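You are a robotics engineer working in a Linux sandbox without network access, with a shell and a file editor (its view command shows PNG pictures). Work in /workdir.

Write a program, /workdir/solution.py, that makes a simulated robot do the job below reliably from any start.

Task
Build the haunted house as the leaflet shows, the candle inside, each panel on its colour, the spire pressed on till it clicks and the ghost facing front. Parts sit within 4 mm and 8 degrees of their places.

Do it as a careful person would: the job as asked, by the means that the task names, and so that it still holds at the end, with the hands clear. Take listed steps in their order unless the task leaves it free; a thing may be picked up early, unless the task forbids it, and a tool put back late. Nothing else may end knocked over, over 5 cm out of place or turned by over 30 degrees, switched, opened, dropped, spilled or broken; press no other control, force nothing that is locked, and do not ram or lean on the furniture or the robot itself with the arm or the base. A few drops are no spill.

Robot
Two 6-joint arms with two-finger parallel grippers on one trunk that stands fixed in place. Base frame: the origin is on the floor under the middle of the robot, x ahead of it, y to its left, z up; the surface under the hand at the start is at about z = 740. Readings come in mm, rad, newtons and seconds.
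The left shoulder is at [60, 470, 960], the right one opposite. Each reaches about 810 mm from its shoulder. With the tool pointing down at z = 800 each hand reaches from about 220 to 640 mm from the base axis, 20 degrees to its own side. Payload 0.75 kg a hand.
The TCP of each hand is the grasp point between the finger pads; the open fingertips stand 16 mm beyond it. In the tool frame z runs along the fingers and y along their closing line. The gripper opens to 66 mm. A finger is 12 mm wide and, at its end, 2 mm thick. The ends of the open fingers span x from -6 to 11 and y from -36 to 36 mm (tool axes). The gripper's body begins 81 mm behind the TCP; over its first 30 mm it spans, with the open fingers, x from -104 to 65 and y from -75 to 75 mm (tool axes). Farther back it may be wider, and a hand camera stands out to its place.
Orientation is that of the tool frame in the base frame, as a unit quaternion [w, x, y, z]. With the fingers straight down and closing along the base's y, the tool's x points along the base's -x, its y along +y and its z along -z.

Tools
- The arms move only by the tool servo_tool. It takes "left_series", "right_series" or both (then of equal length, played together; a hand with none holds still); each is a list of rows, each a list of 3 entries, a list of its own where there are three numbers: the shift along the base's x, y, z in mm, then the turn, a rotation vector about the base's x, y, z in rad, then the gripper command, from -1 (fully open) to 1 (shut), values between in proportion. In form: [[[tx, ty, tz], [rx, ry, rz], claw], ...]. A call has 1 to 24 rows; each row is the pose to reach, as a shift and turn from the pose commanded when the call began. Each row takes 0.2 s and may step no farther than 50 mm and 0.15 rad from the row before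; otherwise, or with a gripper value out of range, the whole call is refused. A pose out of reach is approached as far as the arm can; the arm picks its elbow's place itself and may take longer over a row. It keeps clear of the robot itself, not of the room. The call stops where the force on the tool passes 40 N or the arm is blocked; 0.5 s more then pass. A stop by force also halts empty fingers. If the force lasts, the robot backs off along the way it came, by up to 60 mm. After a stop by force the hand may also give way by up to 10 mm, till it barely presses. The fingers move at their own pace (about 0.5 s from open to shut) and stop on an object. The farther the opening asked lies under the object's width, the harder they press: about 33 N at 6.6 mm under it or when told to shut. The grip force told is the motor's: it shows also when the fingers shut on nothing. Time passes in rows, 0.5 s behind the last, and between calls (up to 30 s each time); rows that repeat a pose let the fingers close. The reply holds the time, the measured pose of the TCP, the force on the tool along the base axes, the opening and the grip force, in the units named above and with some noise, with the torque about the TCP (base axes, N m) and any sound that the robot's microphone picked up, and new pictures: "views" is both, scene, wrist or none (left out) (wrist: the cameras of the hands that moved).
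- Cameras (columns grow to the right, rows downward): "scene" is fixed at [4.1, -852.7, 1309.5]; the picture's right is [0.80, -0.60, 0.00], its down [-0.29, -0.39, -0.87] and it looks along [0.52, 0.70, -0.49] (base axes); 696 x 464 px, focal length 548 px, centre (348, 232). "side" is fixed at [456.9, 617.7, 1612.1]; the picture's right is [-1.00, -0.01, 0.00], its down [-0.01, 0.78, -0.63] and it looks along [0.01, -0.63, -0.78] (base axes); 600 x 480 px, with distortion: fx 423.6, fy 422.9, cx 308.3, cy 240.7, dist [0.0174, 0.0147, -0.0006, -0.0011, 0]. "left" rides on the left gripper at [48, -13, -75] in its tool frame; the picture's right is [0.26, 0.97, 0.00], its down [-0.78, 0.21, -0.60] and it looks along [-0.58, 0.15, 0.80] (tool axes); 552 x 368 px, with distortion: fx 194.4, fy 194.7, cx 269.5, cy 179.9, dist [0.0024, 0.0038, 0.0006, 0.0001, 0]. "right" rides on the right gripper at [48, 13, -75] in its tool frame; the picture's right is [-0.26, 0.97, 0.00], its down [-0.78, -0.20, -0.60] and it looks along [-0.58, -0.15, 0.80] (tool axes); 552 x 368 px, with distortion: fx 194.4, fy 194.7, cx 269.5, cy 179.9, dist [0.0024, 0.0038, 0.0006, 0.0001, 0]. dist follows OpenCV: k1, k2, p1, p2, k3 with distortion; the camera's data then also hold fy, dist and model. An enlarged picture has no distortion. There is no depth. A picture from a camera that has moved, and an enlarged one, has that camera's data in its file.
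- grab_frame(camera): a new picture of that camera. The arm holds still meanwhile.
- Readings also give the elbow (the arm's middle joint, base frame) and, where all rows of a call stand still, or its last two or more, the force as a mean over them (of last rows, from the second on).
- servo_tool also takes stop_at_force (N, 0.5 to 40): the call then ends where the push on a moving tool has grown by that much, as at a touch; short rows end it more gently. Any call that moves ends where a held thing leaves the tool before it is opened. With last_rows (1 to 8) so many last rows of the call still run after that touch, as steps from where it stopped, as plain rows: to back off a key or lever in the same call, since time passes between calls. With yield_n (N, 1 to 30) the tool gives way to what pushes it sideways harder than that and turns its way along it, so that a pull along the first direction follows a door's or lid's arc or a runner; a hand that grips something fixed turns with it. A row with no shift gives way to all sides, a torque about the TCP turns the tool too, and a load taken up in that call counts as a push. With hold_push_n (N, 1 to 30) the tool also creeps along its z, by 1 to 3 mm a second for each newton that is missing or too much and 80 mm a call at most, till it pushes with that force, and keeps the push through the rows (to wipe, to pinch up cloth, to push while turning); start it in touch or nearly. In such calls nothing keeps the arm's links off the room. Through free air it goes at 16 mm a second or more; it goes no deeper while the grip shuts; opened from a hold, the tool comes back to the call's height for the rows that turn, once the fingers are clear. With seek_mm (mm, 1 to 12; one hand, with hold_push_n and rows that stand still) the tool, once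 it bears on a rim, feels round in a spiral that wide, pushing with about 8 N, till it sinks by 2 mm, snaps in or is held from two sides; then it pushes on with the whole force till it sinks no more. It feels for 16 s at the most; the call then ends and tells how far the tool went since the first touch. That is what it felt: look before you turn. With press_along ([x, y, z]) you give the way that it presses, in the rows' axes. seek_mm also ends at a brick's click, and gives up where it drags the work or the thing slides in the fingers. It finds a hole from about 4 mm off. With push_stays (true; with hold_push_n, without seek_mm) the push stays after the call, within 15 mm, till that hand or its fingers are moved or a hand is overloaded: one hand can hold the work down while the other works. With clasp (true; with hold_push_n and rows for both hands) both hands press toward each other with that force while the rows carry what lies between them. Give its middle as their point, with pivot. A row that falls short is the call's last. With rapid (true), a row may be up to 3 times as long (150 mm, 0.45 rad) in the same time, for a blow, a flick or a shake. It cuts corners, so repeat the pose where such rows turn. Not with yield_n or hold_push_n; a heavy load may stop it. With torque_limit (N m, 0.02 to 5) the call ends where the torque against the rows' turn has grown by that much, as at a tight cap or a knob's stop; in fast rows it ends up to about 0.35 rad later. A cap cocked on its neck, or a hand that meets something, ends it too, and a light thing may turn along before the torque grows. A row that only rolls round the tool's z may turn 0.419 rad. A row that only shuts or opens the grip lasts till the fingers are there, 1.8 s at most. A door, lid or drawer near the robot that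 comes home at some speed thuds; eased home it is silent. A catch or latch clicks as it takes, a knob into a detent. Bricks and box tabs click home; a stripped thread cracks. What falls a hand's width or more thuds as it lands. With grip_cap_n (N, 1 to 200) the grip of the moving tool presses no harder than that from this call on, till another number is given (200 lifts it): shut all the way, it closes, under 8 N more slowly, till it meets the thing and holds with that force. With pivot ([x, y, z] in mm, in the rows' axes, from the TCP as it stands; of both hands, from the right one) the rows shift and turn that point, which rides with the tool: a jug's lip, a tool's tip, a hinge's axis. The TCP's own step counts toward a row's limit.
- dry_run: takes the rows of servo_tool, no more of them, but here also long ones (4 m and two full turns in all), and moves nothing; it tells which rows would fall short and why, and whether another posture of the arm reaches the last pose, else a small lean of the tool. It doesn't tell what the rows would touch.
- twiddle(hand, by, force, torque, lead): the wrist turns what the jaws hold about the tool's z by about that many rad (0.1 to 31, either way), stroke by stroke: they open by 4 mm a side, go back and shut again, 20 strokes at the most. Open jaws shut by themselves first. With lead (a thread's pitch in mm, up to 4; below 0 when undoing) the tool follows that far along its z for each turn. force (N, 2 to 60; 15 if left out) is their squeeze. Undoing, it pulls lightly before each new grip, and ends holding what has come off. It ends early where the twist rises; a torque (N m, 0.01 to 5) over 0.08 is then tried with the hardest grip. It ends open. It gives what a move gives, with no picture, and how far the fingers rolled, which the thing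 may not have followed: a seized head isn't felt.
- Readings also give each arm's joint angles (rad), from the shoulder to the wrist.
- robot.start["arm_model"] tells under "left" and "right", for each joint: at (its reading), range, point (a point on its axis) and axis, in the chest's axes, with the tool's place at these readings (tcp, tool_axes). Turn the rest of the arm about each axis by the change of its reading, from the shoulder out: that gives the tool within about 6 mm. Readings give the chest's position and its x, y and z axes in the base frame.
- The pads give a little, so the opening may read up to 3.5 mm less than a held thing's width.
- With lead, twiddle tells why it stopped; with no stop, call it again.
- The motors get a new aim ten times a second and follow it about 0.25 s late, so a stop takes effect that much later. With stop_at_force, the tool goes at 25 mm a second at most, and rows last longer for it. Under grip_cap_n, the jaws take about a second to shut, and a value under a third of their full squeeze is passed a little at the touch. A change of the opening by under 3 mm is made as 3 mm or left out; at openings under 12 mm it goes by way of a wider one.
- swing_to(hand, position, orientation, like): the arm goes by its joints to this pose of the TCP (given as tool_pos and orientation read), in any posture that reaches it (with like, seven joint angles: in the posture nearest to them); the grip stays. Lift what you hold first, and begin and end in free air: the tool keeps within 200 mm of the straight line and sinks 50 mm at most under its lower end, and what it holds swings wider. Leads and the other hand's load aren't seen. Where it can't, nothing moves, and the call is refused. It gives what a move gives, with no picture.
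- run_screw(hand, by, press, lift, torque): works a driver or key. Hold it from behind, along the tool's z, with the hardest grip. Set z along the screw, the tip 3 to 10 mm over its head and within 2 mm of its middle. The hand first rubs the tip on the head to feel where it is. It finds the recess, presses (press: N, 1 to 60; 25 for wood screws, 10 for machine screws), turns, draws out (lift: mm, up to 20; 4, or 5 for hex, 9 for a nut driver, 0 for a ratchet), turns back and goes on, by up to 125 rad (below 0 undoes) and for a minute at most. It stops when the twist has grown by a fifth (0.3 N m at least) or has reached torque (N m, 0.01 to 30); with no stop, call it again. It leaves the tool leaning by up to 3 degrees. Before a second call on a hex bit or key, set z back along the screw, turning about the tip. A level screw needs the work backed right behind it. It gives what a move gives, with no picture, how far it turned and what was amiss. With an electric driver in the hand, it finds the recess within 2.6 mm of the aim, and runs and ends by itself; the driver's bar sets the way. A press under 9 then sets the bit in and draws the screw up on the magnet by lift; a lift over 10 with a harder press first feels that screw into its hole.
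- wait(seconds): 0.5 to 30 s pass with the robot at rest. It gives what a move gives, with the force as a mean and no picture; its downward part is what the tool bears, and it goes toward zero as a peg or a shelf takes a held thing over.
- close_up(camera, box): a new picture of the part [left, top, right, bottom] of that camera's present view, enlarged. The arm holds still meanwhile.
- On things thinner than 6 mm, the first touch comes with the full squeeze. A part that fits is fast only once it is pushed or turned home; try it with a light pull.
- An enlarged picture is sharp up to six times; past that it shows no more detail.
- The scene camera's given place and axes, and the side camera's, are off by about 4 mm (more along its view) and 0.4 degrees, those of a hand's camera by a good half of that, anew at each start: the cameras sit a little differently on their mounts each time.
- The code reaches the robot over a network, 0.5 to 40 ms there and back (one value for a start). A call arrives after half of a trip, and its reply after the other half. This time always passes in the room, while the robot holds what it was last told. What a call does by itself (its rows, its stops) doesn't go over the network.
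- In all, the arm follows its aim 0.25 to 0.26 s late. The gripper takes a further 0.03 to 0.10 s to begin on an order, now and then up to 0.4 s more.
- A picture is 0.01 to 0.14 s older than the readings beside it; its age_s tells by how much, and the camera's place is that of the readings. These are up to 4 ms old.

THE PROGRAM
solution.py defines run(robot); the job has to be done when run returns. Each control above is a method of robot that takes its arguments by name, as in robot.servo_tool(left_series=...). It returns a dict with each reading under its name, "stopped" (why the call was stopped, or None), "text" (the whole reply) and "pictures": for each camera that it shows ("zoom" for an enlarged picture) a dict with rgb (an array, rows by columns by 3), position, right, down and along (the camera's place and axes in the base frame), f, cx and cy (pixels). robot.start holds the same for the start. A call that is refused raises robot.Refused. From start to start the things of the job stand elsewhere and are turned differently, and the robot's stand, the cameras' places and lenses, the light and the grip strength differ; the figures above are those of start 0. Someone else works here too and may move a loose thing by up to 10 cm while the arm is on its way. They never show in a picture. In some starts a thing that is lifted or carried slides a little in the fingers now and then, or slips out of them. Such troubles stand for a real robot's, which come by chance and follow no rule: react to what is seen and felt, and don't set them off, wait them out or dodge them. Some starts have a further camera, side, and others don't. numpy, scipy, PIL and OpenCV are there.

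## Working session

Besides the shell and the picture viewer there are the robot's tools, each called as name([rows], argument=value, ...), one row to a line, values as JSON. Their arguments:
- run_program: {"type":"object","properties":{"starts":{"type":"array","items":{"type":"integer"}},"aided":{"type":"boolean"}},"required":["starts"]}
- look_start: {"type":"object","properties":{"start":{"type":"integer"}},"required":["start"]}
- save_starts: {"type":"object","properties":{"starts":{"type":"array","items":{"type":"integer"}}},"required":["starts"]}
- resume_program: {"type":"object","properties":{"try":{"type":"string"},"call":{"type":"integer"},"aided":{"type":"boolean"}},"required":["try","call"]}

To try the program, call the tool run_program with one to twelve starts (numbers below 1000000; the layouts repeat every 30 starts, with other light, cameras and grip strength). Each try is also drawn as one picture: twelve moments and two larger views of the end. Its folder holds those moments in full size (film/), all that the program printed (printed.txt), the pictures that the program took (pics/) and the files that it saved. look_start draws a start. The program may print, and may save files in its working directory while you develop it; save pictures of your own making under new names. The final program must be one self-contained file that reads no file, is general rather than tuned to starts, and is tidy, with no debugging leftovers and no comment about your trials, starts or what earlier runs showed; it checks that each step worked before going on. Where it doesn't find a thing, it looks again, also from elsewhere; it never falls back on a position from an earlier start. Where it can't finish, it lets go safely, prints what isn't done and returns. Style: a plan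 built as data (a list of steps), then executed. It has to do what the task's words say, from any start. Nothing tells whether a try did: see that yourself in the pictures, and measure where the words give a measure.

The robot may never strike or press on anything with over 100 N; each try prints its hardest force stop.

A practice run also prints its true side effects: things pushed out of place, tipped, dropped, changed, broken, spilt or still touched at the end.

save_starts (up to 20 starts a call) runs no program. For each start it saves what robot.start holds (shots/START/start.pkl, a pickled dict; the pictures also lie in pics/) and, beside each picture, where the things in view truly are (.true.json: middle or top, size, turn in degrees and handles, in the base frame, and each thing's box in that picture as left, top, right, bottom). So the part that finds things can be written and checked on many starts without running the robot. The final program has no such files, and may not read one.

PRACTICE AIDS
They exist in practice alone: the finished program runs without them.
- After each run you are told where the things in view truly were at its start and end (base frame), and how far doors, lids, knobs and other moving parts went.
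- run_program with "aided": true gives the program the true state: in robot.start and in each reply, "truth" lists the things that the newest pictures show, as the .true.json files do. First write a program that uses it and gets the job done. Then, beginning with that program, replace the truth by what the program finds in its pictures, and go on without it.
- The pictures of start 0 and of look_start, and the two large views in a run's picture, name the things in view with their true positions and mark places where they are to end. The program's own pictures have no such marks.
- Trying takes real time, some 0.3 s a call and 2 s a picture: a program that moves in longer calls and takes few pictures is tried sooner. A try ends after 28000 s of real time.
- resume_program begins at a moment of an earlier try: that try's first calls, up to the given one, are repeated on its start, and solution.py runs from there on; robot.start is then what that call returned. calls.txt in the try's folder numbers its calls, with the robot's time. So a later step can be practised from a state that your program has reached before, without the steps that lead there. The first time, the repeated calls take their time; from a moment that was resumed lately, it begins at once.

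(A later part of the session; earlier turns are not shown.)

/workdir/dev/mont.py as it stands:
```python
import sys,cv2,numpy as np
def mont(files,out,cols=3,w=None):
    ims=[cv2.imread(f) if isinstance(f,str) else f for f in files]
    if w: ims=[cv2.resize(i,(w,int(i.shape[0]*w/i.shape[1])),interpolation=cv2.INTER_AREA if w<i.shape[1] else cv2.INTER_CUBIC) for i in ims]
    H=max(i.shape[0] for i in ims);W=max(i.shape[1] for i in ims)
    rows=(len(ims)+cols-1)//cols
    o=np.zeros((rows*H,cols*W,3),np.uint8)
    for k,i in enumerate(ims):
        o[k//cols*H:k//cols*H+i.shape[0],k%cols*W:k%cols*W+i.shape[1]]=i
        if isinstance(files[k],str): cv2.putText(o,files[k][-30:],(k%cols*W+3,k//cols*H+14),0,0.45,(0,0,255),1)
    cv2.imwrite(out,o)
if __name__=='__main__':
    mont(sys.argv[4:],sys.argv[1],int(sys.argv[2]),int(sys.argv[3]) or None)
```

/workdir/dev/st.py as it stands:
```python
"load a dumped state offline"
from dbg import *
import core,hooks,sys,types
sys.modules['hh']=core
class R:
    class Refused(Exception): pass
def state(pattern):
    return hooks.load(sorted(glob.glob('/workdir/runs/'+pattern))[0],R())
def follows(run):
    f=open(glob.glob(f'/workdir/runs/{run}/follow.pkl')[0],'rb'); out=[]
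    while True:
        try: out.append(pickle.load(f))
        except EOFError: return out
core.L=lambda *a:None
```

run_program(starts=[91,92,94,96,97,98,99,100,102,103,104,105])

```text
start 91: the program ran to its end; ended at 1368 s after 852 calls; force stops 0; side effects: none; picture: runs/025_start91/film.png
truly, at the start (base frame, mm): haunted house base middle [413.0, -73.0, 761.0], turned 88.0 degrees; battery candle middle [456.0, 117.0, 767.0], turned -112.0 degrees; corner post middle [627.0, -316.0, 810.0], turned -101.0 degrees; corner post middle [616.0, -373.0, 810.0], turned -101.0 degrees; corner post middle [605.0, -429.0, 810.0], turned -101.0 degrees; corner post middle [594.0, -486.0, 810.0], turned -101.0 degrees; door panel middle [627.0, 276.0, 795.0], turned -89.0 degrees; bat panel middle [531.0, 275.0, 795.0], turned -89.0 degrees; cat panel middle [675.0, 277.0, 795.0], turned -89.0 degrees; web panel middle [579.0, 276.0, 795.0], turned -89.0 degrees; ceiling plate middle [391.0, 416.0, 784.0], turned -93.0 degrees; house roof middle [380.0, -444.0, 775.0], turned -110.0 degrees; bare tree middle [679.0, 153.0, 811.0], turned -89.0 degrees; little ghost middle [523.0, -555.0, 754.0], turned 172.0 degrees; picket fence middle [535.0, 151.0, 773.0], turned -89.0 degrees; picket fence middle [607.0, 152.0, 773.0], turned -89.0 degrees
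truly, at the end (base frame, mm): haunted house base middle [414.0, -73.0, 761.0], turned 88.0 degrees; battery candle middle [374.0, -71.0, 785.0], turned -165.0 degrees; corner post middle [423.0, -123.0, 822.0], turned -2.0 degrees; corner post middle [426.0, -23.0, 822.0], turned -2.0 degrees; corner post middle [323.0, -120.0, 822.0], turned -2.0 degrees; corner post middle [326.0, -20.0, 822.0], turned -1.0 degrees; door panel middle [425.0, -74.0, 821.0], turned -91.0 degrees; bat panel middle [375.0, -21.0, 821.0], turned -2.0 degrees; cat panel middle [373.0, -122.0, 821.0], turned -1.0 degrees; web panel middle [325.0, -70.0, 821.0], turned -91.0 degrees; ceiling plate middle [374.0, -72.0, 916.0], turned 89.0 degrees; house roof middle [374.0, -71.0, 913.0], turned -91.0 degrees; bare tree middle [371.0, -180.0, 823.0], turned -92.0 degrees; little ghost middle [442.0, 33.0, 792.0], turned 88.0 degrees; picket fence middle [507.0, -161.0, 785.0], turned 89.0 degrees; picket fence middle [512.0, 9.0, 785.0], turned -92.0 degrees
The haunted house is built.
time 1972 cpu 87

start 92: the program ran to its end; ended at 1311 s after 800 calls; force stops 0; side effects: none; picture: runs/025_start92/film.png
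truly, at the start (base frame, mm): haunted house base middle [447.0, -37.0, 761.0], turned -91.0 degrees; battery candle middle [328.0, 182.0, 767.0], turned 171.0 degrees; corner post middle [554.0, -246.0, 810.0], turned -86.0 degrees; corner post middle [558.0, -304.0, 810.0], turned -86.0 degrees; corner post middle [562.0, -361.0, 810.0], turned -86.0 degrees; corner post middle [567.0, -419.0, 810.0], turned -86.0 degrees; door panel middle [580.0, 397.0, 795.0], turned -101.0 degrees; bat panel middle [486.0, 416.0, 795.0], turned -101.0 degrees; cat panel middle [627.0, 387.0, 795.0], turned -101.0 degrees; web panel middle [533.0, 406.0, 795.0], turned -101.0 degrees; ceiling plate middle [334.0, 376.0, 784.0], turned -94.0 degrees; house roof middle [322.0, -397.0, 775.0], turned -168.0 degrees; bare tree middle [605.0, 265.0, 811.0], turned -101.0 degrees; little ghost middle [498.0, -395.0, 780.0], turned -86.0 degrees; picket fence middle [464.0, 294.0, 773.0], turned -101.0 degrees; picket fence middle [534.0, 279.0, 773.0], turned -101.0 degrees
truly, at the end (base frame, mm): haunted house base middle [342.0, 51.0, 761.0], turned -85.0 degrees; battery candle middle [381.0, 55.0, 785.0], turned -82.0 degrees; corner post middle [328.0, 100.0, 822.0], turned 6.0 degrees; corner post middle [336.0, 0.0, 822.0], turned 5.0 degrees; corner post middle [427.0, 109.0, 822.0], turned 95.0 degrees; corner post middle [436.0, 9.0, 822.0], turned -84.0 degrees; door panel middle [332.0, 50.0, 821.0], turned 95.0 degrees; bat panel middle [386.0, 4.0, 821.0], turned -175.0 degrees; cat panel middle [377.0, 105.0, 821.0], turned -175.0 degrees; web panel middle [432.0, 59.0, 821.0], turned 95.0 degrees; ceiling plate middle [382.0, 54.0, 916.0], turned -175.0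 degrees; house roof middle [382.0, 55.0, 913.0], turned -175.0 degrees; bare tree middle [372.0, 162.0, 823.0], turned -85.0 degrees; little ghost middle [326.0, -57.0, 792.0], turned -85.0 degrees; picket fence middle [240.0, 127.0, 785.0], turned -85.0 degrees; picket fence middle [255.0, -42.0, 785.0], turned -85.0 degrees
The haunted house is built.
time 2017 cpu 92

start 94: the program ran to its end; ended at 1232 s after 749 calls; force stops 0; side effects: none; picture: runs/025_start94/film.png
truly, at the start (base frame, mm): haunted house base middle [459.0, -9.0, 761.0], turned 84.0 degrees; battery candle middle [333.0, 218.0, 767.0], turned 50.0 degrees; corner post middle [632.0, -273.0, 810.0], turned -98.0 degrees; corner post middle [624.0, -330.0, 810.0], turned -98.0 degrees; corner post middle [615.0, -388.0, 810.0], turned -98.0 degrees; corner post middle [607.0, -445.0, 810.0], turned -98.0 degrees; door panel middle [574.0, 397.0, 795.0], turned -101.0 degrees; bat panel middle [479.0, 416.0, 795.0], turned -101.0 degrees; cat panel middle [621.0, 388.0, 795.0], turned -101.0 degrees; web panel middle [527.0, 406.0, 795.0], turned -101.0 degrees; ceiling plate middle [330.0, 358.0, 784.0], turned -103.0 degrees; house roof middle [408.0, -344.0, 775.0], turned -173.0 degrees; bare tree middle [599.0, 265.0, 811.0], turned -101.0 degrees; little ghost middle [513.0, -511.0, 754.0], turned -8.0 degrees; picket fence middle [458.0, 294.0, 773.0], turned -101.0 degrees; picket fence middle [528.0, 279.0, 773.0], turned -101.0 degrees
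truly, at the end (base frame, mm): haunted house base middle [372.0, 47.0, 761.0], turned 79.0 degrees; battery candle middle [332.0, 56.0, 785.0], turned 141.0 degrees; corner post middle [372.0, -5.0, 822.0], turned -11.0 degrees; corner post middle [391.0, 94.0, 822.0], turned -11.0 degrees; corner post middle [273.0, 15.0, 822.0], turned -11.0 degrees; corner post middle [293.0, 114.0, 822.0], turned -11.0 degrees; door panel middle [382.0, 44.0, 821.0], turned -101.0 degrees; bat panel middle [342.0, 104.0, 821.0], turned 169.0 degrees; cat panel middle [322.0, 6.0, 821.0], turned 169.0 degrees; web panel middle [283.0, 64.0, 821.0], turned 78.0 degrees; ceiling plate middle [332.0, 55.0, 916.0], turned 169.0 degrees; house roof middle [332.0, 55.0, 913.0], turned 169.0 degrees; bare tree middle [599.0, 265.0, 811.0], turned -101.0 degrees; little ghost middle [513.0, -511.0, 754.0], turned -8.0 degrees; picket fence middle [458.0, 294.0, 773.0], turned -101.0 degrees; picket fence middle [528.0, 279.0, 773.0], turned -101.0 degrees
the pumpkin is not where it was; trying again
the ghost is not where it was; trying again
the ghost is not where it was; trying again
the ghost is not where it was; trying again
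the ghost is not where it was; trying again
the ghost is not where it was; trying again
the ghost is not where it was; trying again
the ghost is not where it was; trying again
the ghost is not where it was; trying again
the ghost is not where it was; trying again
the ghost is not where it was; trying again
Stopped: the ghost is not in its place. Not done: install ghost, install tree, install fence 1, install fence 2, inspect base
time 1796 cpu 96

start 96: the program ran to its end; ended at 1332 s after 845 calls; force stops 0; side effects: none; picture: runs/025_start96/film.png
truly, at the start (base frame, mm): haunted house base middle [486.0, -90.0, 761.0], turned -78.0 degrees; battery candle middle [325.0, 113.0, 767.0], turned -28.0 degrees; corner post middle [624.0, -375.0, 810.0], turned -100.0 degrees; corner post middle [615.0, -432.0, 810.0], turned -100.0 degrees; corner post middle [605.0, -489.0, 810.0], turned -100.0 degrees; corner post middle [595.0, -546.0, 810.0], turned -100.0 degrees; door panel middle [568.0, 301.0, 795.0], turned -89.0 degrees; bat panel middle [472.0, 298.0, 795.0], turned -89.0 degrees; cat panel middle [616.0, 302.0, 795.0], turned -89.0 degrees; web panel middle [520.0, 299.0, 795.0], turned -89.0 degrees; ceiling plate middle [328.0, 243.0, 784.0], turned -80.0 degrees; house roof middle [373.0, -427.0, 775.0], turned -111.0 degrees; bare tree middle [621.0, 178.0, 811.0], turned -89.0 degrees; little ghost middle [534.0, -506.0, 780.0], turned -100.0 degrees; picket fence middle [477.0, 175.0, 773.0], turned -89.0 degrees; picket fence middle [549.0, 176.0, 773.0], turned -89.0 degrees
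truly, at the end (base frame, mm): haunted house base middle [382.0, -51.0, 761.0], turned -73.0 degrees; battery candle middle [419.0, -39.0, 785.0], turned -59.0 degrees; corner post middle [358.0, -5.0, 822.0], turned -73.0 degrees; corner post middle [387.0, -101.0, 822.0], turned -73.0 degrees; corner post middle [454.0, 23.0, 822.0], turned -73.0 degrees; corner post middle [483.0, -73.0, 822.0], turned -73.0 degrees; door panel middle [373.0, -53.0, 821.0], turned -73.0 degrees; bat panel middle [435.0, -87.0, 821.0], turned -163.0 degrees; cat panel middle [407.0, 9.0, 821.0], turned 17.0 degrees; web panel middle [469.0, -25.0, 821.0], turned -73.0 degrees; ceiling plate middle [421.0, -38.0, 916.0], turned 17.0 degrees; house roof middle [421.0, -39.0, 913.0], turned 16.0 degrees; bare tree middle [390.0, 64.0, 823.0], turned -74.0 degrees; little ghost middle [389.0, -159.0, 792.0], turned -74.0 degrees; picket fence middle [267.0, 4.0, 785.0], turned -74.0 degrees; picket fence middle [316.0, -160.0, 785.0], turned -73.0 degrees
The haunted house is built.
time 1980 cpu 97

start 97: the program ran to its end; ended at 1351 s after 884 calls; force stops 0; side effects: none; picture: runs/025_start97/film.png
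truly, at the start (base frame, mm): haunted house base middle [423.0, 6.0, 761.0], turned 81.0 degrees; battery candle middle [311.0, 234.0, 767.0], turned 11.0 degrees; corner post middle [581.0, -215.0, 810.0], turned -75.0 degrees; corner post middle [596.0, -271.0, 810.0], turned -75.0 degrees; corner post middle [611.0, -327.0, 810.0], turned -75.0 degrees; corner post middle [626.0, -383.0, 810.0], turned -75.0 degrees; door panel middle [589.0, 371.0, 795.0], turned -93.0 degrees; bat panel middle [493.0, 376.0, 795.0], turned -93.0 degrees; cat panel middle [637.0, 368.0, 795.0], turned -93.0 degrees; web panel middle [541.0, 373.0, 795.0], turned -93.0 degrees; ceiling plate middle [356.0, 415.0, 784.0], turned -34.0 degrees; house roof middle [321.0, -391.0, 775.0], turned -91.0 degrees; bare tree middle [632.0, 244.0, 811.0], turned -93.0 degrees; little ghost middle [554.0, -372.0, 780.0], turned -75.0 degrees; picket fence middle [488.0, 252.0, 773.0], turned -93.0 degrees; picket fence middle [560.0, 248.0, 773.0], turned -93.0 degrees
truly, at the end (base frame, mm): haunted house base middle [424.0, 6.0, 761.0], turned 81.0 degrees; battery candle middle [384.0, 13.0, 785.0], turned 9.0 degrees; corner post middle [426.0, -44.0, 822.0], turned -9.0 degrees; corner post middle [441.0, 54.0, 822.0], turned -9.0 degrees; corner post middle [327.0, -29.0, 822.0], turned -9.0 degrees; corner post middle [343.0, 70.0, 822.0], turned -9.0 degrees; door panel middle [433.0, 5.0, 821.0], turned -99.0 degrees; bat panel middle [392.0, 62.0, 821.0], turned -9.0 degrees; cat panel middle [376.0, -36.0, 821.0], turned -9.0 degrees; web panel middle [334.0, 20.0, 821.0], turned -99.0 degrees; ceiling plate middle [384.0, 13.0, 916.0], turned 81.0 degrees; house roof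 middle [384.0, 13.0, 913.0], turned -99.0 degrees; bare tree middle [367.0, -94.0, 823.0], turned -99.0 degrees; little ghost middle [465.0, 107.0, 792.0], turned 83.0 degrees; picket fence middle [504.0, -93.0, 785.0], turned 81.0 degrees; picket fence middle [531.0, 76.0, 785.0], turned -99.0 degrees
the candle does not go in; trying again
the ghost has slid in the fingers; trying again
The haunted house is built.
time 1970 cpu 89

start 98: the program ran to its end; ended at 1256 s after 741 calls; force stops 0; side effects: none; picture: runs/025_start98/film.png
truly, at the start (base frame, mm): haunted house base middle [401.0, -45.0, 761.0], turned -2.0 degrees; battery candle middle [287.0, 132.0, 767.0], turned -107.0 degrees; corner post middle [577.0, -325.0, 810.0], turned -92.0 degrees; corner post middle [575.0, -383.0, 810.0], turned -92.0 degrees; corner post middle [572.0, -441.0, 810.0], turned -92.0 degrees; corner post middle [570.0, -499.0, 810.0], turned -92.0 degrees; door panel middle [557.0, 302.0, 795.0], turned -85.0 degrees; bat panel middle [462.0, 294.0, 795.0], turned -85.0 degrees; cat panel middle [605.0, 306.0, 795.0], turned -85.0 degrees; web panel middle [510.0, 298.0, 795.0], turned -85.0 degrees; ceiling plate middle [352.0, 385.0, 784.0], turned 93.0 degrees; house roof middle [371.0, -403.0, 775.0], turned 2.0 degrees; bare tree middle [618.0, 183.0, 811.0], turned -85.0 degrees; little ghost middle [504.0, -467.0, 780.0], turned -92.0 degrees; picket fence middle [475.0, 171.0, 773.0], turned -85.0 degrees; picket fence middle [546.0, 177.0, 773.0], turned -85.0 degrees
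truly, at the end (base frame, mm): haunted house base middle [386.0, -13.0, 761.0], turned -1.0 degrees; battery candle middle [386.0, 28.0, 785.0], turned -175.0 degrees; corner post middle [336.0, -22.0, 822.0], turned -1.0 degrees; corner post middle [436.0, -24.0, 822.0], turned -1.0 degrees; corner post middle [338.0, 78.0, 822.0], turned 0.0 degrees; corner post middle [438.0, 76.0, 822.0], turned 89.0 degrees; door panel middle [386.0, -23.0, 821.0], turned -1.0 degrees; bat panel middle [437.0, 26.0, 821.0], turned -91.0 degrees; cat panel middle [338.0, 28.0, 821.0], turned -91.0 degrees; web panel middle [388.0, 77.0, 821.0], turned -1.0 degrees; ceiling plate middle [387.0, 27.0, 916.0], turned -91.0 degrees; house roof middle [388.0, 27.0, 913.0], turned 179.0 degrees; bare tree middle [279.0, 29.0, 823.0], turned -1.0 degrees; little ghost middle [492.0, -40.0, 792.0], turned -1.0 degrees; picket fence middle [299.0, -106.0, 785.0], turned -1.0 degrees; picket fence middle [470.0, -110.0, 785.0], turned -1.0 degrees
The haunted house is built.
time 1800 cpu 89

start 99: the program ran to its end; ended at 1547 s after 958 calls; force stops 0; side effects: none; picture: runs/025_start99/film.png
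truly, at the start (base frame, mm): haunted house base middle [430.0, -14.0, 761.0], turned 176.0 degrees; battery candle middle [318.0, 169.0, 767.0], turned -89.0 degrees; corner post middle [521.0, -206.0, 810.0], turned -90.0 degrees; corner post middle [520.0, -264.0, 810.0], turned -90.0 degrees; corner post middle [520.0, -322.0, 810.0], turned -90.0 degrees; corner post middle [520.0, -380.0, 810.0], turned -90.0 degrees; door panel middle [507.0, 345.0, 795.0], turned -89.0 degrees; bat panel middle [411.0, 343.0, 795.0], turned -89.0 degrees; cat panel middle [555.0, 347.0, 795.0], turned -89.0 degrees; web panel middle [459.0, 344.0, 795.0], turned -89.0 degrees; ceiling plate middle [286.0, 366.0, 784.0], turned 84.0 degrees; house roof middle [316.0, -360.0, 775.0], turned -96.0 degrees; bare tree middle [560.0, 223.0, 811.0], turned -89.0 degrees; little ghost middle [519.0, -465.0, 773.0], turned -1.0 degrees; picket fence middle [416.0, 219.0, 773.0], turned -89.0 degrees; picket fence middle [488.0, 221.0, 773.0], turned -89.0 degrees
truly, at the end (base frame, mm): haunted house base middle [360.0, 29.0, 761.0], turned 170.0 degrees; battery candle middle [352.0, -10.0, 785.0], turned -93.0 degrees; corner post middle [411.0, 30.0, 822.0], turned -10.0 degrees; corner post middle [312.0, 48.0, 822.0], turned -10.0 degrees; corner post middle [392.0, -69.0, 822.0], turned -10.0 degrees; corner post middle [294.0, -51.0, 822.0], turned -11.0 degrees; door panel middle [362.0, 38.0, 821.0], turned -10.0 degrees; bat panel middle [303.0, -1.0, 821.0], turned -100.0 degrees; cat panel middle [401.0, -19.0, 821.0], turned -101.0 degrees; web panel middle [343.0, -60.0, 821.0], turned -10.0 degrees; ceiling plate middle [352.0, -10.0, 916.0], turned -100.0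 degrees; house roof middle [352.0, -10.0, 913.0], turned 80.0 degrees; bare tree middle [560.0, 223.0, 811.0], turned -89.0 degrees; little ghost middle [519.0, -465.0, 773.0], turned -1.0 degrees; picket fence middle [416.0, 219.0, 773.0], turned -89.0 degrees; picket fence middle [488.0, 221.0, 773.0], turned -89.0 degrees
Stopped: the pumpkin is not in its place. Not done: install pumpkin, install ghost, install tree, install fence 1, install fence 2, inspect base
time 2116 cpu 151

start 100: the program ran to its end; ended at 1465 s after 899 calls; force stops 0; side effects: none; picture: runs/025_start100/film.png
truly, at the start (base frame, mm): haunted house base middle [503.0, -66.0, 761.0], turned 174.0 degrees; battery candle middle [466.0, 174.0, 767.0], turned 97.0 degrees; corner post middle [620.0, -278.0, 810.0], turned -90.0 degrees; corner post middle [620.0, -336.0, 810.0], turned -90.0 degrees; corner post middle [620.0, -394.0, 810.0], turned -90.0 degrees; corner post middle [620.0, -452.0, 810.0], turned -90.0 degrees; door panel middle [629.0, 325.0, 795.0], turned -87.0 degrees; bat panel middle [533.0, 320.0, 795.0], turned -87.0 degrees; cat panel middle [677.0, 327.0, 795.0], turned -87.0 degrees; web panel middle [581.0, 322.0, 795.0], turned -87.0 degrees; ceiling plate middle [388.0, 342.0, 784.0], turned -73.0 degrees; house roof middle [409.0, -467.0, 775.0], turned -144.0 degrees; bare tree middle [686.0, 203.0, 811.0], turned -87.0 degrees; little ghost middle [553.0, -423.0, 780.0], turned -90.0 degrees; picket fence middle [542.0, 196.0, 773.0], turned -87.0 degrees; picket fence middle [614.0, 200.0, 773.0], turned -87.0 degrees
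truly, at the end (base frame, mm): haunted house base middle [408.0, 35.0, 761.0], turned 162.0 degrees; battery candle middle [396.0, -2.0, 785.0], turned -6.0 degrees; corner post middle [459.0, 29.0, 822.0], turned -18.0 degrees; corner post middle [364.0, 60.0, 822.0], turned -18.0 degrees; corner post middle [428.0, -67.0, 822.0], turned -18.0 degrees; corner post middle [333.0, -35.0, 822.0], turned -19.0 degrees; door panel middle [412.0, 44.0, 821.0], turned -18.0 degrees; bat panel middle [349.0, 13.0, 821.0], turned -108.0 degrees; cat panel middle [444.0, -19.0, 821.0], turned -108.0 degrees; web panel middle [381.0, -51.0, 821.0], turned -18.0 degrees; ceiling plate middle [396.0, -3.0, 916.0], turned 162.0 degrees; house roof middle [396.0, -3.0, 913.0], turned -18.0 degrees; bare tree middle [499.0, -37.0, 823.0], turned -18.0 degrees; little ghost middle [316.0, 92.0, 792.0], turned 163.0 degrees; picket fence middle [519.0, 99.0, 785.0], turned -18.0 degrees; picket fence middle [357.0, 151.0, 785.0], turned -18.0 degrees
the orange panel is not where it was; trying again
The haunted house is built.
time 2054 cpu 105

start 102: the program ran to its end; ended at 1262 s after 775 calls; force stops 0; side effects: none; picture: runs/025_start102/film.png
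truly, at the start (base frame, mm): haunted house base middle [515.0, 15.0, 761.0], turned -87.0 degrees; battery candle middle [476.0, 211.0, 767.0], turned 86.0 degrees; corner post middle [620.0, -178.0, 810.0], turned -90.0 degrees; corner post middle [620.0, -236.0, 810.0], turned -90.0 degrees; corner post middle [620.0, -294.0, 810.0], turned -90.0 degrees; corner post middle [620.0, -352.0, 810.0], turned -90.0 degrees; door panel middle [593.0, 472.0, 795.0], turned -87.0 degrees; bat panel middle [497.0, 466.0, 795.0], turned -87.0 degrees; cat panel middle [641.0, 475.0, 795.0], turned -87.0 degrees; web panel middle [545.0, 469.0, 795.0], turned -87.0 degrees; ceiling plate middle [380.0, 401.0, 784.0], turned -79.0 degrees; house roof middle [406.0, -304.0, 775.0], turned -21.0 degrees; bare tree middle [651.0, 351.0, 811.0], turned -87.0 degrees; little ghost middle [447.0, -449.0, 773.0], turned -36.0 degrees; picket fence middle [507.0, 343.0, 773.0], turned -87.0 degrees; picket fence middle [579.0, 347.0, 773.0], turned -87.0 degrees
truly, at the end (base frame, mm): haunted house base middle [395.0, 29.0, 761.0], turned -84.0 degrees; battery candle middle [434.0, 33.0, 785.0], turned 147.0 degrees; corner post middle [379.0, 78.0, 822.0], turned 6.0 degrees; corner post middle [390.0, -21.0, 822.0], turned 6.0 degrees; corner post middle [479.0, 89.0, 822.0], turned 6.0 degrees; corner post middle [490.0, -10.0, 822.0], turned -85.0 degrees; door panel middle [385.0, 29.0, 821.0], turned -84.0 degrees; bat panel middle [440.0, -15.0, 821.0], turned -174.0 degrees; cat panel middle [429.0, 84.0, 821.0], turned 6.0 degrees; web panel middle [485.0, 40.0, 821.0], turned -84.0 degrees; ceiling plate middle [435.0, 34.0, 916.0], turned -84.0 degrees; house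 roof middle [435.0, 35.0, 913.0], turned -174.0 degrees; bare tree middle [423.0, 141.0, 823.0], turned -83.0 degrees; little ghost middle [381.0, -78.0, 792.0], turned -84.0 degrees; picket fence middle [291.0, 104.0, 785.0], turned -84.0 degrees; picket fence middle [310.0, -66.0, 785.0], turned -84.0 degrees
The haunted house is built.
time 1801 cpu 89

start 103: the program ran to its end; ended at 1249 s after 764 calls; force stops 0; side effects: none; picture: runs/025_start103/film.png
truly, at the start (base frame, mm): haunted house base middle [493.0, 26.0, 761.0], turned -91.0 degrees; battery candle middle [288.0, 150.0, 767.0], turned -86.0 degrees; corner post middle [594.0, -212.0, 810.0], turned -90.0 degrees; corner post middle [594.0, -270.0, 810.0], turned -90.0 degrees; corner post middle [594.0, -328.0, 810.0], turned -90.0 degrees; corner post middle [594.0, -386.0, 810.0], turned -90.0 degrees; door panel middle [535.0, 379.0, 795.0], turned -89.0 degrees; bat panel middle [439.0, 377.0, 795.0], turned -89.0 degrees; cat panel middle [583.0, 380.0, 795.0], turned -89.0 degrees; web panel middle [487.0, 378.0, 795.0], turned -89.0 degrees; ceiling plate middle [307.0, 337.0, 784.0], turned -171.0 degrees; house roof middle [364.0, -317.0, 775.0], turned -142.0 degrees; bare tree middle [588.0, 256.0, 811.0], turned -89.0 degrees; little ghost middle [406.0, -470.0, 773.0], turned -118.0 degrees; picket fence middle [444.0, 253.0, 773.0], turned -89.0 degrees; picket fence middle [516.0, 255.0, 773.0], turned -89.0 degrees
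truly, at the end (base frame, mm): haunted house base middle [341.0, 41.0, 761.0], turned -89.0 degrees; battery candle middle [380.0, 43.0, 785.0], turned 87.0 degrees; corner post middle [330.0, 91.0, 822.0], turned 1.0 degrees; corner post middle [331.0, -9.0, 822.0], turned 0.0 degrees; corner post middle [430.0, 93.0, 822.0], turned -89.0 degrees; corner post middle [431.0, -7.0, 822.0], turned 1.0 degrees; door panel middle [331.0, 42.0, 821.0], turned -89.0 degrees; bat panel middle [382.0, -8.0, 821.0], turned 1.0 degrees; cat panel middle [380.0, 92.0, 821.0], turned 1.0 degrees; web panel middle [431.0, 43.0, 821.0], turned -89.0 degrees; ceiling plate middle [381.0, 42.0, 916.0], turned 1.0 degrees; house roof middle [381.0, 42.0, 913.0], turned -179.0 degrees; bare tree middle [379.0, 150.0, 823.0], turned -89.0 degrees; little ghost middle [317.0, -65.0, 792.0], turned -89.0 degrees; picket fence middle [244.0, 125.0, 785.0], turned -89.0 degrees; picket fence middle [247.0, -45.0, 785.0], turned -89.0 degrees
The haunted house is built.
time 1811 cpu 88

start 104: the program ran to its end; ended at 1315 s after 816 calls; force stops 0; side effects: none; picture: runs/025_start104/film.png
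truly, at the start (base frame, mm): haunted house base middle [433.0, 92.0, 761.0], turned -170.0 degrees; battery candle middle [385.0, 317.0, 767.0], turned -138.0 degrees; corner post middle [606.0, -186.0, 810.0], turned -115.0 degrees; corner post middle [582.0, -238.0, 810.0], turned -115.0 degrees; corner post middle [557.0, -291.0, 810.0], turned -115.0 degrees; corner post middle [533.0, -344.0, 810.0], turned -115.0 degrees; door panel middle [564.0, 452.0, 795.0], turned -93.0 degrees; bat panel middle [468.0, 457.0, 795.0], turned -93.0 degrees; cat panel middle [612.0, 450.0, 795.0], turned -93.0 degrees; web panel middle [516.0, 455.0, 795.0], turned -93.0 degrees; ceiling plate middle [332.0, 446.0, 784.0], turned -94.0 degrees; house roof middle [329.0, -332.0, 775.0], turned 83.0 degrees; bare tree middle [608.0, 326.0, 811.0], turned -93.0 degrees; little ghost middle [484.0, -289.0, 780.0], turned -115.0 degrees; picket fence middle [464.0, 333.0, 773.0], turned -93.0 degrees; picket fence middle [536.0, 329.0, 773.0], turned -93.0 degrees
truly, at the end (base frame, mm): haunted house base middle [375.0, 127.0, 761.0], turned -175.0 degrees; battery candle middle [377.0, 88.0, 785.0], turned 175.0 degrees; corner post middle [424.0, 141.0, 822.0], turned 5.0 degrees; corner post middle [324.0, 133.0, 822.0], turned 5.0 degrees; corner post middle [432.0, 41.0, 822.0], turned 3.0 degrees; corner post middle [333.0, 33.0, 822.0], turned 5.0 degrees; door panel middle [375.0, 137.0, 821.0], turned 5.0 degrees; bat panel middle [329.0, 82.0, 821.0], turned -85.0 degrees; cat panel middle [428.0, 91.0, 821.0], turned 95.0 degrees; web panel middle [383.0, 38.0, 821.0], turned 5.0 degrees; ceiling plate middle [378.0, 87.0, 916.0], turned -175.0 degrees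; house roof middle [378.0, 86.0, 913.0], turned 5.0 degrees; bare tree middle [486.0, 96.0, 823.0], turned 4.0 degrees; little ghost middle [267.0, 143.0, 792.0], turned -176.0 degrees; picket fence middle [452.0, 229.0, 785.0], turned 5.0 degrees; picket fence middle [282.0, 214.0, 785.0], turned -175.0 degrees
The haunted house is built.
time 1926 cpu 100

start 105: the program ran to its end; ended at 1398 s after 889 calls; force stops 0; side effects: none; picture: runs/025_start105/film.png
truly, at the start (base frame, mm): haunted house base middle [472.0, -1.0, 761.0], turned 86.0 degrees; battery candle middle [293.0, 155.0, 767.0], turned -72.0 degrees; corner post middle [564.0, -252.0, 810.0], turned -88.0 degrees; corner post middle [566.0, -310.0, 810.0], turned -88.0 degrees; corner post middle [568.0, -368.0, 810.0], turned -88.0 degrees; corner post middle [571.0, -426.0, 810.0], turned -88.0 degrees; door panel middle [549.0, 362.0, 795.0], turned -82.0 degrees; bat panel middle [454.0, 349.0, 795.0], turned -82.0 degrees; cat panel middle [596.0, 369.0, 795.0], turned -82.0 degrees; web panel middle [501.0, 356.0, 795.0], turned -82.0 degrees; ceiling plate middle [322.0, 383.0, 784.0], turned -86.0 degrees; house roof middle [357.0, -434.0, 775.0], turned 159.0 degrees; bare tree middle [615.0, 246.0, 811.0], turned -82.0 degrees; little ghost middle [503.0, -399.0, 780.0], turned -88.0 degrees; picket fence middle [473.0, 227.0, 773.0], turned -82.0 degrees; picket fence middle [544.0, 237.0, 773.0], turned -82.0 degrees
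truly, at the end (base frame, mm): haunted house base middle [382.0, 12.0, 761.0], turned 85.0 degrees; battery candle middle [341.0, 16.0, 785.0], turned 11.0 degrees; corner post middle [388.0, -39.0, 822.0], turned -3.0 degrees; corner post middle [396.0, 61.0, 822.0], turned -5.0 degrees; corner post middle [288.0, -31.0, 822.0], turned -5.0 degrees; corner post middle [296.0, 69.0, 822.0], turned -4.0 degrees; door panel middle [391.0, 12.0, 821.0], turned -95.0 degrees; bat panel middle [346.0, 65.0, 821.0], turned -5.0 degrees; cat panel middle [337.0, -35.0, 821.0], turned -5.0 degrees; web panel middle [292.0, 20.0, 821.0], turned -95.0 degrees; ceiling plate middle [342.0, 15.0, 916.0], turned 85.0 degrees; house roof middle [342.0, 16.0, 913.0], turned -4.0 degrees; bare tree middle [333.0, -93.0, 823.0], turned -95.0 degrees; little ghost middle [415.0, 115.0, 792.0], turned 86.0 degrees; picket fence middle [470.0, -81.0, 785.0], turned 85.0 degrees; picket fence middle [484.0, 89.0, 785.0], turned -95.0 degrees
The haunted house is built.
time 1998 cpu 92
```

```bash
cd /workdir && awk '/===== install pumpkin/{f=1} f' runs/025_start94/log.txt | grep -v "   at\|miss [0-9]" | cut -c1-140 | head -120
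```

```text
1477 ===== install pumpkin 609 cpu 82
1479 route pumpkin 9.4 [('left', array([578.,   0., 740.])), ('right', array([417., -15., 772.]))]
1493   p184 l base sh 1.00 n 218 su 1 [-0.3 -0.7 -0.3 -0.1 -0.  -0. ]
1493   p184 l pumpkin sh 0.86 n 88 su 2 [ 1.2 -0.2  0.4 -0.1  0.2 -0. ]
1496   p185 l base sh 1.00 n 209 su 0 [ 0.2  0.   0.  -0.1 -0.   0.1]
1496   p185 l pumpkin sh 0.86 n 92 su 1 [ 0.5  0.5  0.5 -0.3  0.2 -0.1]
1499   p186 l base sh 1.00 n 212 su 0 [-0.2 -0.2 -0.  -0.1  0.  -0. ]
1499   p186 l pumpkin sh 0.88 n 95 su 1 [ 0.3  0.3  0.4 -0.2 -0.1 -0.1]
1502 reach miss [-0.3  0.2  0.7] [-0.  -0.2 -0.1]
1506 grip 38.1 [-0.3  0.   0.7 -0.   0.1  0. ]
1510 lifted [-0.9 -0.8 31.1] [ 0.4 -0.1 -3.1]
1511   p187 l pumpkin sh 0.85 n 51 su 0 [-0.2  0.1  0.4  0.1 -0.5 -0.1]
1511   p187 l pumpkin sh 0.88 n 54 su 0 [ 0.9  1.6  0.8  2.8 -2.2 -0.2]
1511   p187 l pumpkin sh 0.88 n 52 su 0 [ 0.9  1.7  0.8  3.1 -2.2 -0.5]
1533   p188 r pumpkin sh 0.91 n 52 su 0 [ 0.2 -0.2  0.4  0.1  0.3 -0.2]
1534   p189 l pumpkin sh 0.93 n 55 su 0 [ 0.   0.2 -0.5  0.3 -0.1  0.1]
1539   p190 r pumpkin sh 0.89 n 52 su 0 [ 0.   0.   0.2 -0.   0.1 -0.1]
1539   p190 r pumpkin sh 0.91 n 53 su 0 [-0.3 -0.3  0.3 -0.2  0.6 -0.3]
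1539   p190 r pumpkin sh 0.91 n 52 su 0 [-1.  -1.2  0.5 -1.7  1.7 -1.1]
1540   p191 l pumpkin sh 0.88 n 50 su 0 [ 0.1  0.1 -0.1  0.2  0.   0. ]
1554   p192 r pumpkin sh 0.75 n 79 su 0 [-0.8  0.6  0.1  0.3  0.  -0.2]
1555   p193 l pumpkin sh 0.76 n 89 su 1 [ 0.3  1.2 -0.3 -0.3  0.  -0.3]
1556 route pumpkin 3.1 [('right', array([418., -16., 772.]))]
1569   p194 r pumpkin sh 0.77 n 89 su 0 [ 0.4 -0.1  0.5  0.2  0.1 -0.1]
1572   p195 r pumpkin sh 0.74 n 86 su 1 [-0.4 -0.3  0.5  0.2 -0.   0. ]
1575   p196 r pumpkin sh 0.74 n 86 su 0 [-0.4 -0.3  0.3  0.1 -0.1 -0.1]
1576 reach miss [1.  0.6 0.8] [ 0.1  0.3 -0.1]
1578 grip 39.3 [ 1.   0.   0.8 -0.   0.   0. ]
1580 lifted [-1.1 -0.5 26. ] [-0.3 -0.5 -2.6]
1581   p197 r pumpkin sh 1.00 n 57 su 0 [ 0.5  0.3  0.8  0.2 -0.3 -0.1]
1598   p198 l base sh 0.99 n 176 su 2 [-1.   0.8 -0.3  0.1 -0.1  0.1]
1598   p198 l pumpkin sh 0.74 n 69 su 0 [-0.2 -0.2  0.1  0.7  0.6  0. ]
1598   p198 l pumpkin sh 0.75 n 68 su 0 [-0.5 -0.6 -0.   0.2  1.   0. ]
1598   p198 l pumpkin sh 0.75 n 69 su 0 [-0.6 -0.8 -0.1 -0.1  1.2 -0.2]
1599   p199 r base sh 0.91 n 206 su 1 [ 0.   0.1  0.1 -0.   0.  -0.2]
1599   p199 r pumpkin sh 0.84 n 45 su 0 [ 0.2  0.1 -0.1  0.1 -0.1 -0. ]
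1605   p200 l base sh 0.99 n 168 su 1 [-0.   0.   0.1  0.1 -0.1  0.1]
1605   p200 l pumpkin sh 0.73 n 62 su 0 [-0.3  0.1 -0.   0.3  0.1 -0.1]
1605   p200 l pumpkin sh 0.74 n 66 su 0 [-0.6 -0.3 -0.3 -0.4  0.5 -0.3]
1605   p200 l pumpkin sh 0.85 n 71 su 1 [-1.3 -1.6 -0.7 -3.   1.9 -1.6]
1606   p201 r base sh 0.91 n 192 su 0 [-0.   0.1  0.2  0.   0.  -0.1]
1606   p201 r pumpkin sh 0.87 n 47 su 1 [ 0.6  0.5  0.2  0.7 -0.7 -0.2]
1620   p202 l base sh 0.92 n 229 su 1 [ 0.1  0.1  0.2  0.1 -0.1  0. ]
1620   p202 l pumpkin sh 0.75 n 101 su 1 [ 0.8 -0.1  0.1 -0.7  0.4 -0.3]
1621   p203 r base sh 0.82 n 239 su 0 [ 0.2 -0.2 -0.  -0.  -0.1 -0.1]
1621   p203 r pumpkin sh 0.78 n 80 su 0 [-0.  -0.2  0.2  0.3  0.  -0.1]
1621 PLACED pumpkin [-0.5  0.2  0.1  0.2 -0.4  0.3]
1621 ===== install ghost 673 cpu 88
1626   p204 r ghost sh 0.33 n 45 su 0 [-0.5 -0.1 -0.2  0.2  0.4  0.2]
1626   p204 r ghost sh 0.36 n 46 su 0 [-0.6 -0.2 -0.2  0.2  0.4  0.4]
1626   p204 r ghost sh 0.36 n 46 su 0 [-0.7 -0.2 -0.2  0.2  0.4  0.5]
1626 TROUBLE the ghost is not where it was
1639   p205 r ghost sh 1.00 n 40 su 0 [ 0.8 -0.3 -0.1 -0.1 -0.1 -0.1]
1647   p206 r ghost sh 0.26 n 25 su 2 [-1.6  0.4 -0.9  0.6 -0.1 -0.2]
1647   p206 r ghost sh 0.55 n 52 su 4 [-5.2  2.5  0.2 -0.7 -0.  -0. ]
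1647   p206 r ghost sh 0.60 n 59 su 2 [-6.5  3.1  0.6 -0.9  0.   0.3]
1647 TROUBLE the ghost is not where it was
1652   p207 r ghost sh 0.98 n 43 su 1 [-0.1  1.  -0.3  0.1  0.   0.2]
1657   p208 r ghost sh 0.20 n 29 su 2 [-1.4  0.1 -0.9 -0.1  0.1 -0. ]
1657   p208 r ghost sh 0.52 n 49 su 3 [-5.2  1.8  0.2 -0.6 -0.1 -0. ]
1657   p208 r ghost sh 0.76 n 66 su 6 [-10.5   3.5   1.6  -0.8  -0.2   3.4]
1657 TROUBLE the ghost is not where it was
1665   p209 r ghost sh 1.00 n 50 su 0 [-0.2  0.6 -0.2 -0.1  0.1  0.2]
1672   p210 r ghost sh 0.23 n 27 su 2 [-1.7 -0.3 -1.   0.1  0.1 -0.1]
1672   p210 r ghost sh 0.51 n 48 su 3 [-4.9  1.3  0.1 -0.5 -0.1 -0.1]
1672   p210 r ghost sh 0.76 n 67 su 7 [-10.9   3.2   1.6  -0.7  -0.2   3.9]
1672 TROUBLE the ghost is not where it was
1681   p211 r ghost sh 1.00 n 37 su 0 [ 0.  -0.4 -0.  -0.   0.   0.1]
1687   p212 r ghost sh 0.24 n 26 su 3 [-1.8 -0.  -0.9  0.3  0.  -0.1]
1687   p212 r ghost sh 0.49 n 47 su 3 [-5.1  1.7  0.2 -0.5 -0.1 -0.1]
1687   p212 r ghost sh 0.52 n 52 su 2 [-6.6  2.3  0.7 -0.5 -0.1  0.9]
1687 TROUBLE the ghost is not where it was
1696   p213 r ghost sh 1.00 n 36 su 0 [-0.2 -0.2  0.  -0.1  0.  -0.1]
1704   p214 r ghost sh 0.26 n 27 su 2 [-1.6  0.2 -0.8  0.2  0.  -0.1]
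1704   p214 r ghost sh 0.48 n 46 su 2 [-4.3  1.6  0.2 -0.4 -0.1 -0. ]
1704   p214 r ghost sh 0.58 n 54 su 2 [-5.8  2.2  0.7 -0.4 -0.1  0.7]
1704 TROUBLE the ghost is not where it was
1712   p215 r ghost sh 0.52 n 34 su 0 [-0.1  0.9 -0.1 -0.1 -0.   0.2]
1712   p215 r ghost sh 0.56 n 34 su 0 [-0.4  0.9 -0.1 -0.1 -0.   0.7]
1712   p215 r ghost sh 0.56 n 34 su 0 [-0.8  0.9 -0.1 -0.  -0.   1.4]
1713   p215 r ghost sh 0.24 n 16 su 5 [ -7.7 -10.5  -0.2   0.   -0.   -7.2]
1713   p215 r ghost sh 0.56 n 34 su 1 [-1.5  3.4 -0.1  0.1 -0.  -3.1]
1713   p215 r ghost sh 0.07 n 7 su 1 [-3.8 -5.3 -0.1 -0.   0.   3.4]
1720   p216 r ghost sh 0.26 n 26 su 1 [-1.3  0.6 -0.4 -0.3  0.1  0.5]
1720   p216 r ghost sh 0.34 n 28 su 0 [-2.2  1.3 -0.1 -0.2  0.  -0.1]
1720   p216 r ghost sh 0.60 n 29 su 2 [-7.4  2.9  0.3 -0.6  0.   4.4]
1721   p216 r ghost sh 0.18 n 8 su 1 [ 4.4  5.5  0.  -0.  -0.   0.2]
1721   p216 r ghost sh 0.02 n 1 su 0 [ 0.2  0.9 -0.1  0.   0.   0.8]
1721   p216 r ghost sh 0.32 n 16 su 13 [-14.2  10.2  -1.1  -0.5   0.5  14.9]
1734   p218 r ghost sh 0.93 n 54 su 0 [-1.2  0.4 -0.2  0.   0.   1.9]
1734   p218 r ghost sh 0.63 n 17 su 1 [ 2.7  6.   0.1  0.2 -0.   1.9]
1734   p218 r ghost sh 0.47 n 21 su 0 [-1.8  0.9 -0.  -0.  -0.1  0.2]
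1734   p218 r ghost sh 0.93 n 54 su 0 [ 0.   0.1 -0.1  0.1  0.1  0.1]
1742   p219 r ghost sh 1.00 n 44 su 1 [ 1.   0.5 -0.2  0.3 -0.1  0.1]
1742 search ghost True
1749   p220 r ghost sh 0.24 n 25 su 2 [-1.4  0.1 -0.8  0.4 -0.  -0. ]
1749   p220 r ghost sh 0.47 n 46 su 3 [-4.5  1.8  0.2 -0.5 -0.1 -0.1]
1749   p220 r ghost sh 0.76 n 67 su 7 [-10.4   3.8   1.8  -0.8  -0.2   3.3]
1749 TROUBLE the ghost is not where it was
1756   p221 r ghost sh 1.00 n 38 su 0 [ 0.3 -0.3  0.  -0.2  0.1 -0.1]
1763   p222 r ghost sh 0.40 n 27 su 3 [-1.9  0.4 -1.3 -0.1 -0.1  0.1]
1763   p222 r ghost sh 0.55 n 48 su 3 [-4.8  2.   0.2 -0.4 -0.2 -0.1]
1763   p222 r ghost sh 0.78 n 67 su 7 [-10.5   4.    1.7  -0.8  -0.3   3.3]
1763 TROUBLE the ghost is not where it was
1770   p223 r ghost sh 1.00 n 50 su 0 [ 0.3  0.3  0.  -0.2 -0.3  0.1]
1774   p224 r ghost sh 0.25 n 27 su 2 [-1.7  0.3 -0.8  0.4  0.  -0.1]
1774   p224 r ghost sh 0.53 n 50 su 3 [-4.7  1.9  0.3 -0.4 -0.  -0.1]
1774   p224 r ghost sh 0.59 n 56 su 3 [-7.   2.9  1.1 -0.5 -0.1  0.5]
1774 TROUBLE the ghost is not where it was
1783   p225 r ghost sh 1.00 n 50 su 1 [-0.4  0.6 -0.3  0.1 -0.   0. ]
1788   p226 r ghost sh 0.22 n 25 su 2 [-1.6 -0.2 -0.8  0.3  0.1 -0.1]
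1788   p226 r ghost sh 0.45 n 44 su 2 [-4.7  1.4  0.2 -0.3 -0.2 -0.3]
1788   p226 r ghost sh 0.50 n 52 su 3 [-7.4  2.4  1.  -0.5 -0.2  1.1]
1788 TROUBLE the ghost is not where it was
1796 END 749 cpu 96
```

```bash
cd /workdir && awk '/===== install pumpkin/{f=1} f' runs/025_start99/log.txt | grep  "route\|TROUBLE\|=====\|STOP" | cut -c1-160 | head -40; grep -n "tow\|pumpkin" runs/025_start99/log.txt | head -20 | cut -c1-160
```

```text
1430 ===== install pumpkin 637 cpu 80
1432 route pumpkin inf [('left', array([420.,  69., 772.]))]
1436 route pumpkin 4.9 [('right', array([451., -80., 772.]))]
1507 route pumpkin inf [('left', array([421.,  70., 772.]))]
1511 route pumpkin 5.6 [('right', array([542., -60., 740.]))]
1580 route pumpkin inf [('left', array([421.,  70., 772.]))]
1585 route pumpkin 6.3 [('right', array([ 542., -120.,  740.]))]
1642 route pumpkin inf [('left', array([421.,  70., 772.]))]
1646 route pumpkin 6.7 [('right', array([ 362., -180.,  740.]))]
1716 route pumpkin inf [('left', array([421.,  70., 772.]))]
1720 route pumpkin 6.3 [('right', array([ 302., -180.,  740.]))]
1784 route pumpkin inf [('left', array([421.,  70., 772.]))]
1788 route pumpkin 6.9 [('right', array([ 242., -120.,  740.]))]
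1853 route pumpkin inf [('left', array([421.,  71., 772.]))]
1857 route pumpkin 7.7 [('right', array([ 242., -180.,  740.]))]
1913 route pumpkin inf [('left', array([421.,  70., 772.]))]
1917 route pumpkin 7.6 [('right', array([ 362., -240.,  740.]))]
1977 route pumpkin inf [('left', array([421.,  70., 772.]))]
1981 route pumpkin 7.6 [('right', array([ 302., -240.,  740.]))]
2037 route pumpkin inf [('left', array([421.,  70., 772.]))]
2041 route pumpkin 8.3 [('right', array([ 242., -240.,  740.]))]
43: 189   p28 r pumpkin sh 0.86 n 93 su 1 [-1.4 -0.5  0.1  0.5  0.1 -3.4]
44: 189   p28 r pumpkin sh 0.84 n 87 su 1 [-2.2 -6.8 -0.1  0.5 -0.   1.9]
45: 189   p28 r pumpkin sh 0.84 n 88 su 2 [8.8 4.7 0.2 0.5 0.  1.7]
46: 189   p28 r pumpkin sh 0.88 n 95 su 0 [ 0.   0.   0.   0.1  0.  -0.4]
47: 196   p29 r pumpkin sh 0.85 n 94 su 1 [-0.9  0.8 -0.6 -0.   0.   0.2]
48: 196 search pumpkin True
126: 500 tow [-74.2  46.4   0.   -0.   -0.   -5.5] 136.1476008761322
135: 535 towed [-77.9  46.8   0. ] [-76.1  44.6   0. ] -5.358931953639878 [ 8.5  2.3 -0.5]
137: 555 tow [0. 0. 0. 0. 0. 0.] 0.0
310: 841 tow [0. 0. 0. 0. 0. 0.] 0.0
733:1430 ===== install pumpkin 637 cpu 80
734:1432 route pumpkin inf [('left', array([420.,  69., 772.]))]
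735:1436 route pumpkin 4.9 [('right', array([451., -80., 772.]))]
736:1451   p201 r pumpkin sh 0.83 n 92 su 1 [-0.4 -0.3 -0.7 -0.   0.1  0.2]
737:1454   p202 r pumpkin sh 0.78 n 82 su 0 [ 0.1 -0.4 -0.5 -0.   0.1  0. ]
738:1456   p203 r pumpkin sh 0.78 n 86 su 1 [ 0.2 -0.4 -0.5 -0.   0.  -0.4]
742:1465   p204 r pumpkin sh 0.96 n 65 su 0 [ 0.1 -0.  -0.3 -0.  -0.7  0.1]
744:1487   p205 l pumpkin sh 0.84 n 69 su 1 [-0.8  0.5  0.6  0.1  0.1 -0.2]
745:1487   p205 l pumpkin sh 0.86 n 69 su 0 [-0.6  0.7  0.7  0.2 -0.  -0.3]
746:1487   p205 l pumpkin sh 0.87 n 70 su 0 [-0.5  0.8  0.7  0.4 -0.2 -1. ]
```

```bash
cd /workdir && python dev/mont.py /tmp/m.png 3 500 runs/025_start94/fit/{204,205,206,208,218,219}.jpg; cat dev/t54.py
```

```text
from st import *
import sys,time
b=state('024_start64/state/*install_pumpkin*'); sc=b.scene; t=sc.things['pumpkin']; m=t.model=kit()[t.name]
sp=sc.space(but=[t]); others=Space([(o.pose,o.model) for o in sc.present([t])],0)
def leaned(gs,a): return [Grasp(pose((0,0,17),rot_x(a*DEG))@pose((0,0,-17))@g.pose,g.width,.5) for g in gs]
g0=fitting_grasps(m); own=Space([(ALOFT,m)])
g1=[g for g in grasps([(0,19)],41,short=7) if own.clearance([(ALOFT@g.pose,open_hand(g))],3)>2.5]
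for y in range(120,-81,-40):
    row=[]
    for x in range(500,541,8):
        T=pose((x,y,740))
        if others.clearance([(T,m)])<0: row.append('    #    '); continue
        row.append('%4.1f/%4.1f'%tuple(Station(sc.arms,g,m.alike(T),LIFT,sp).cheapest()[0].min() for g in(g0,g1)))
    print('%4d'%y,' '.join(row))
```

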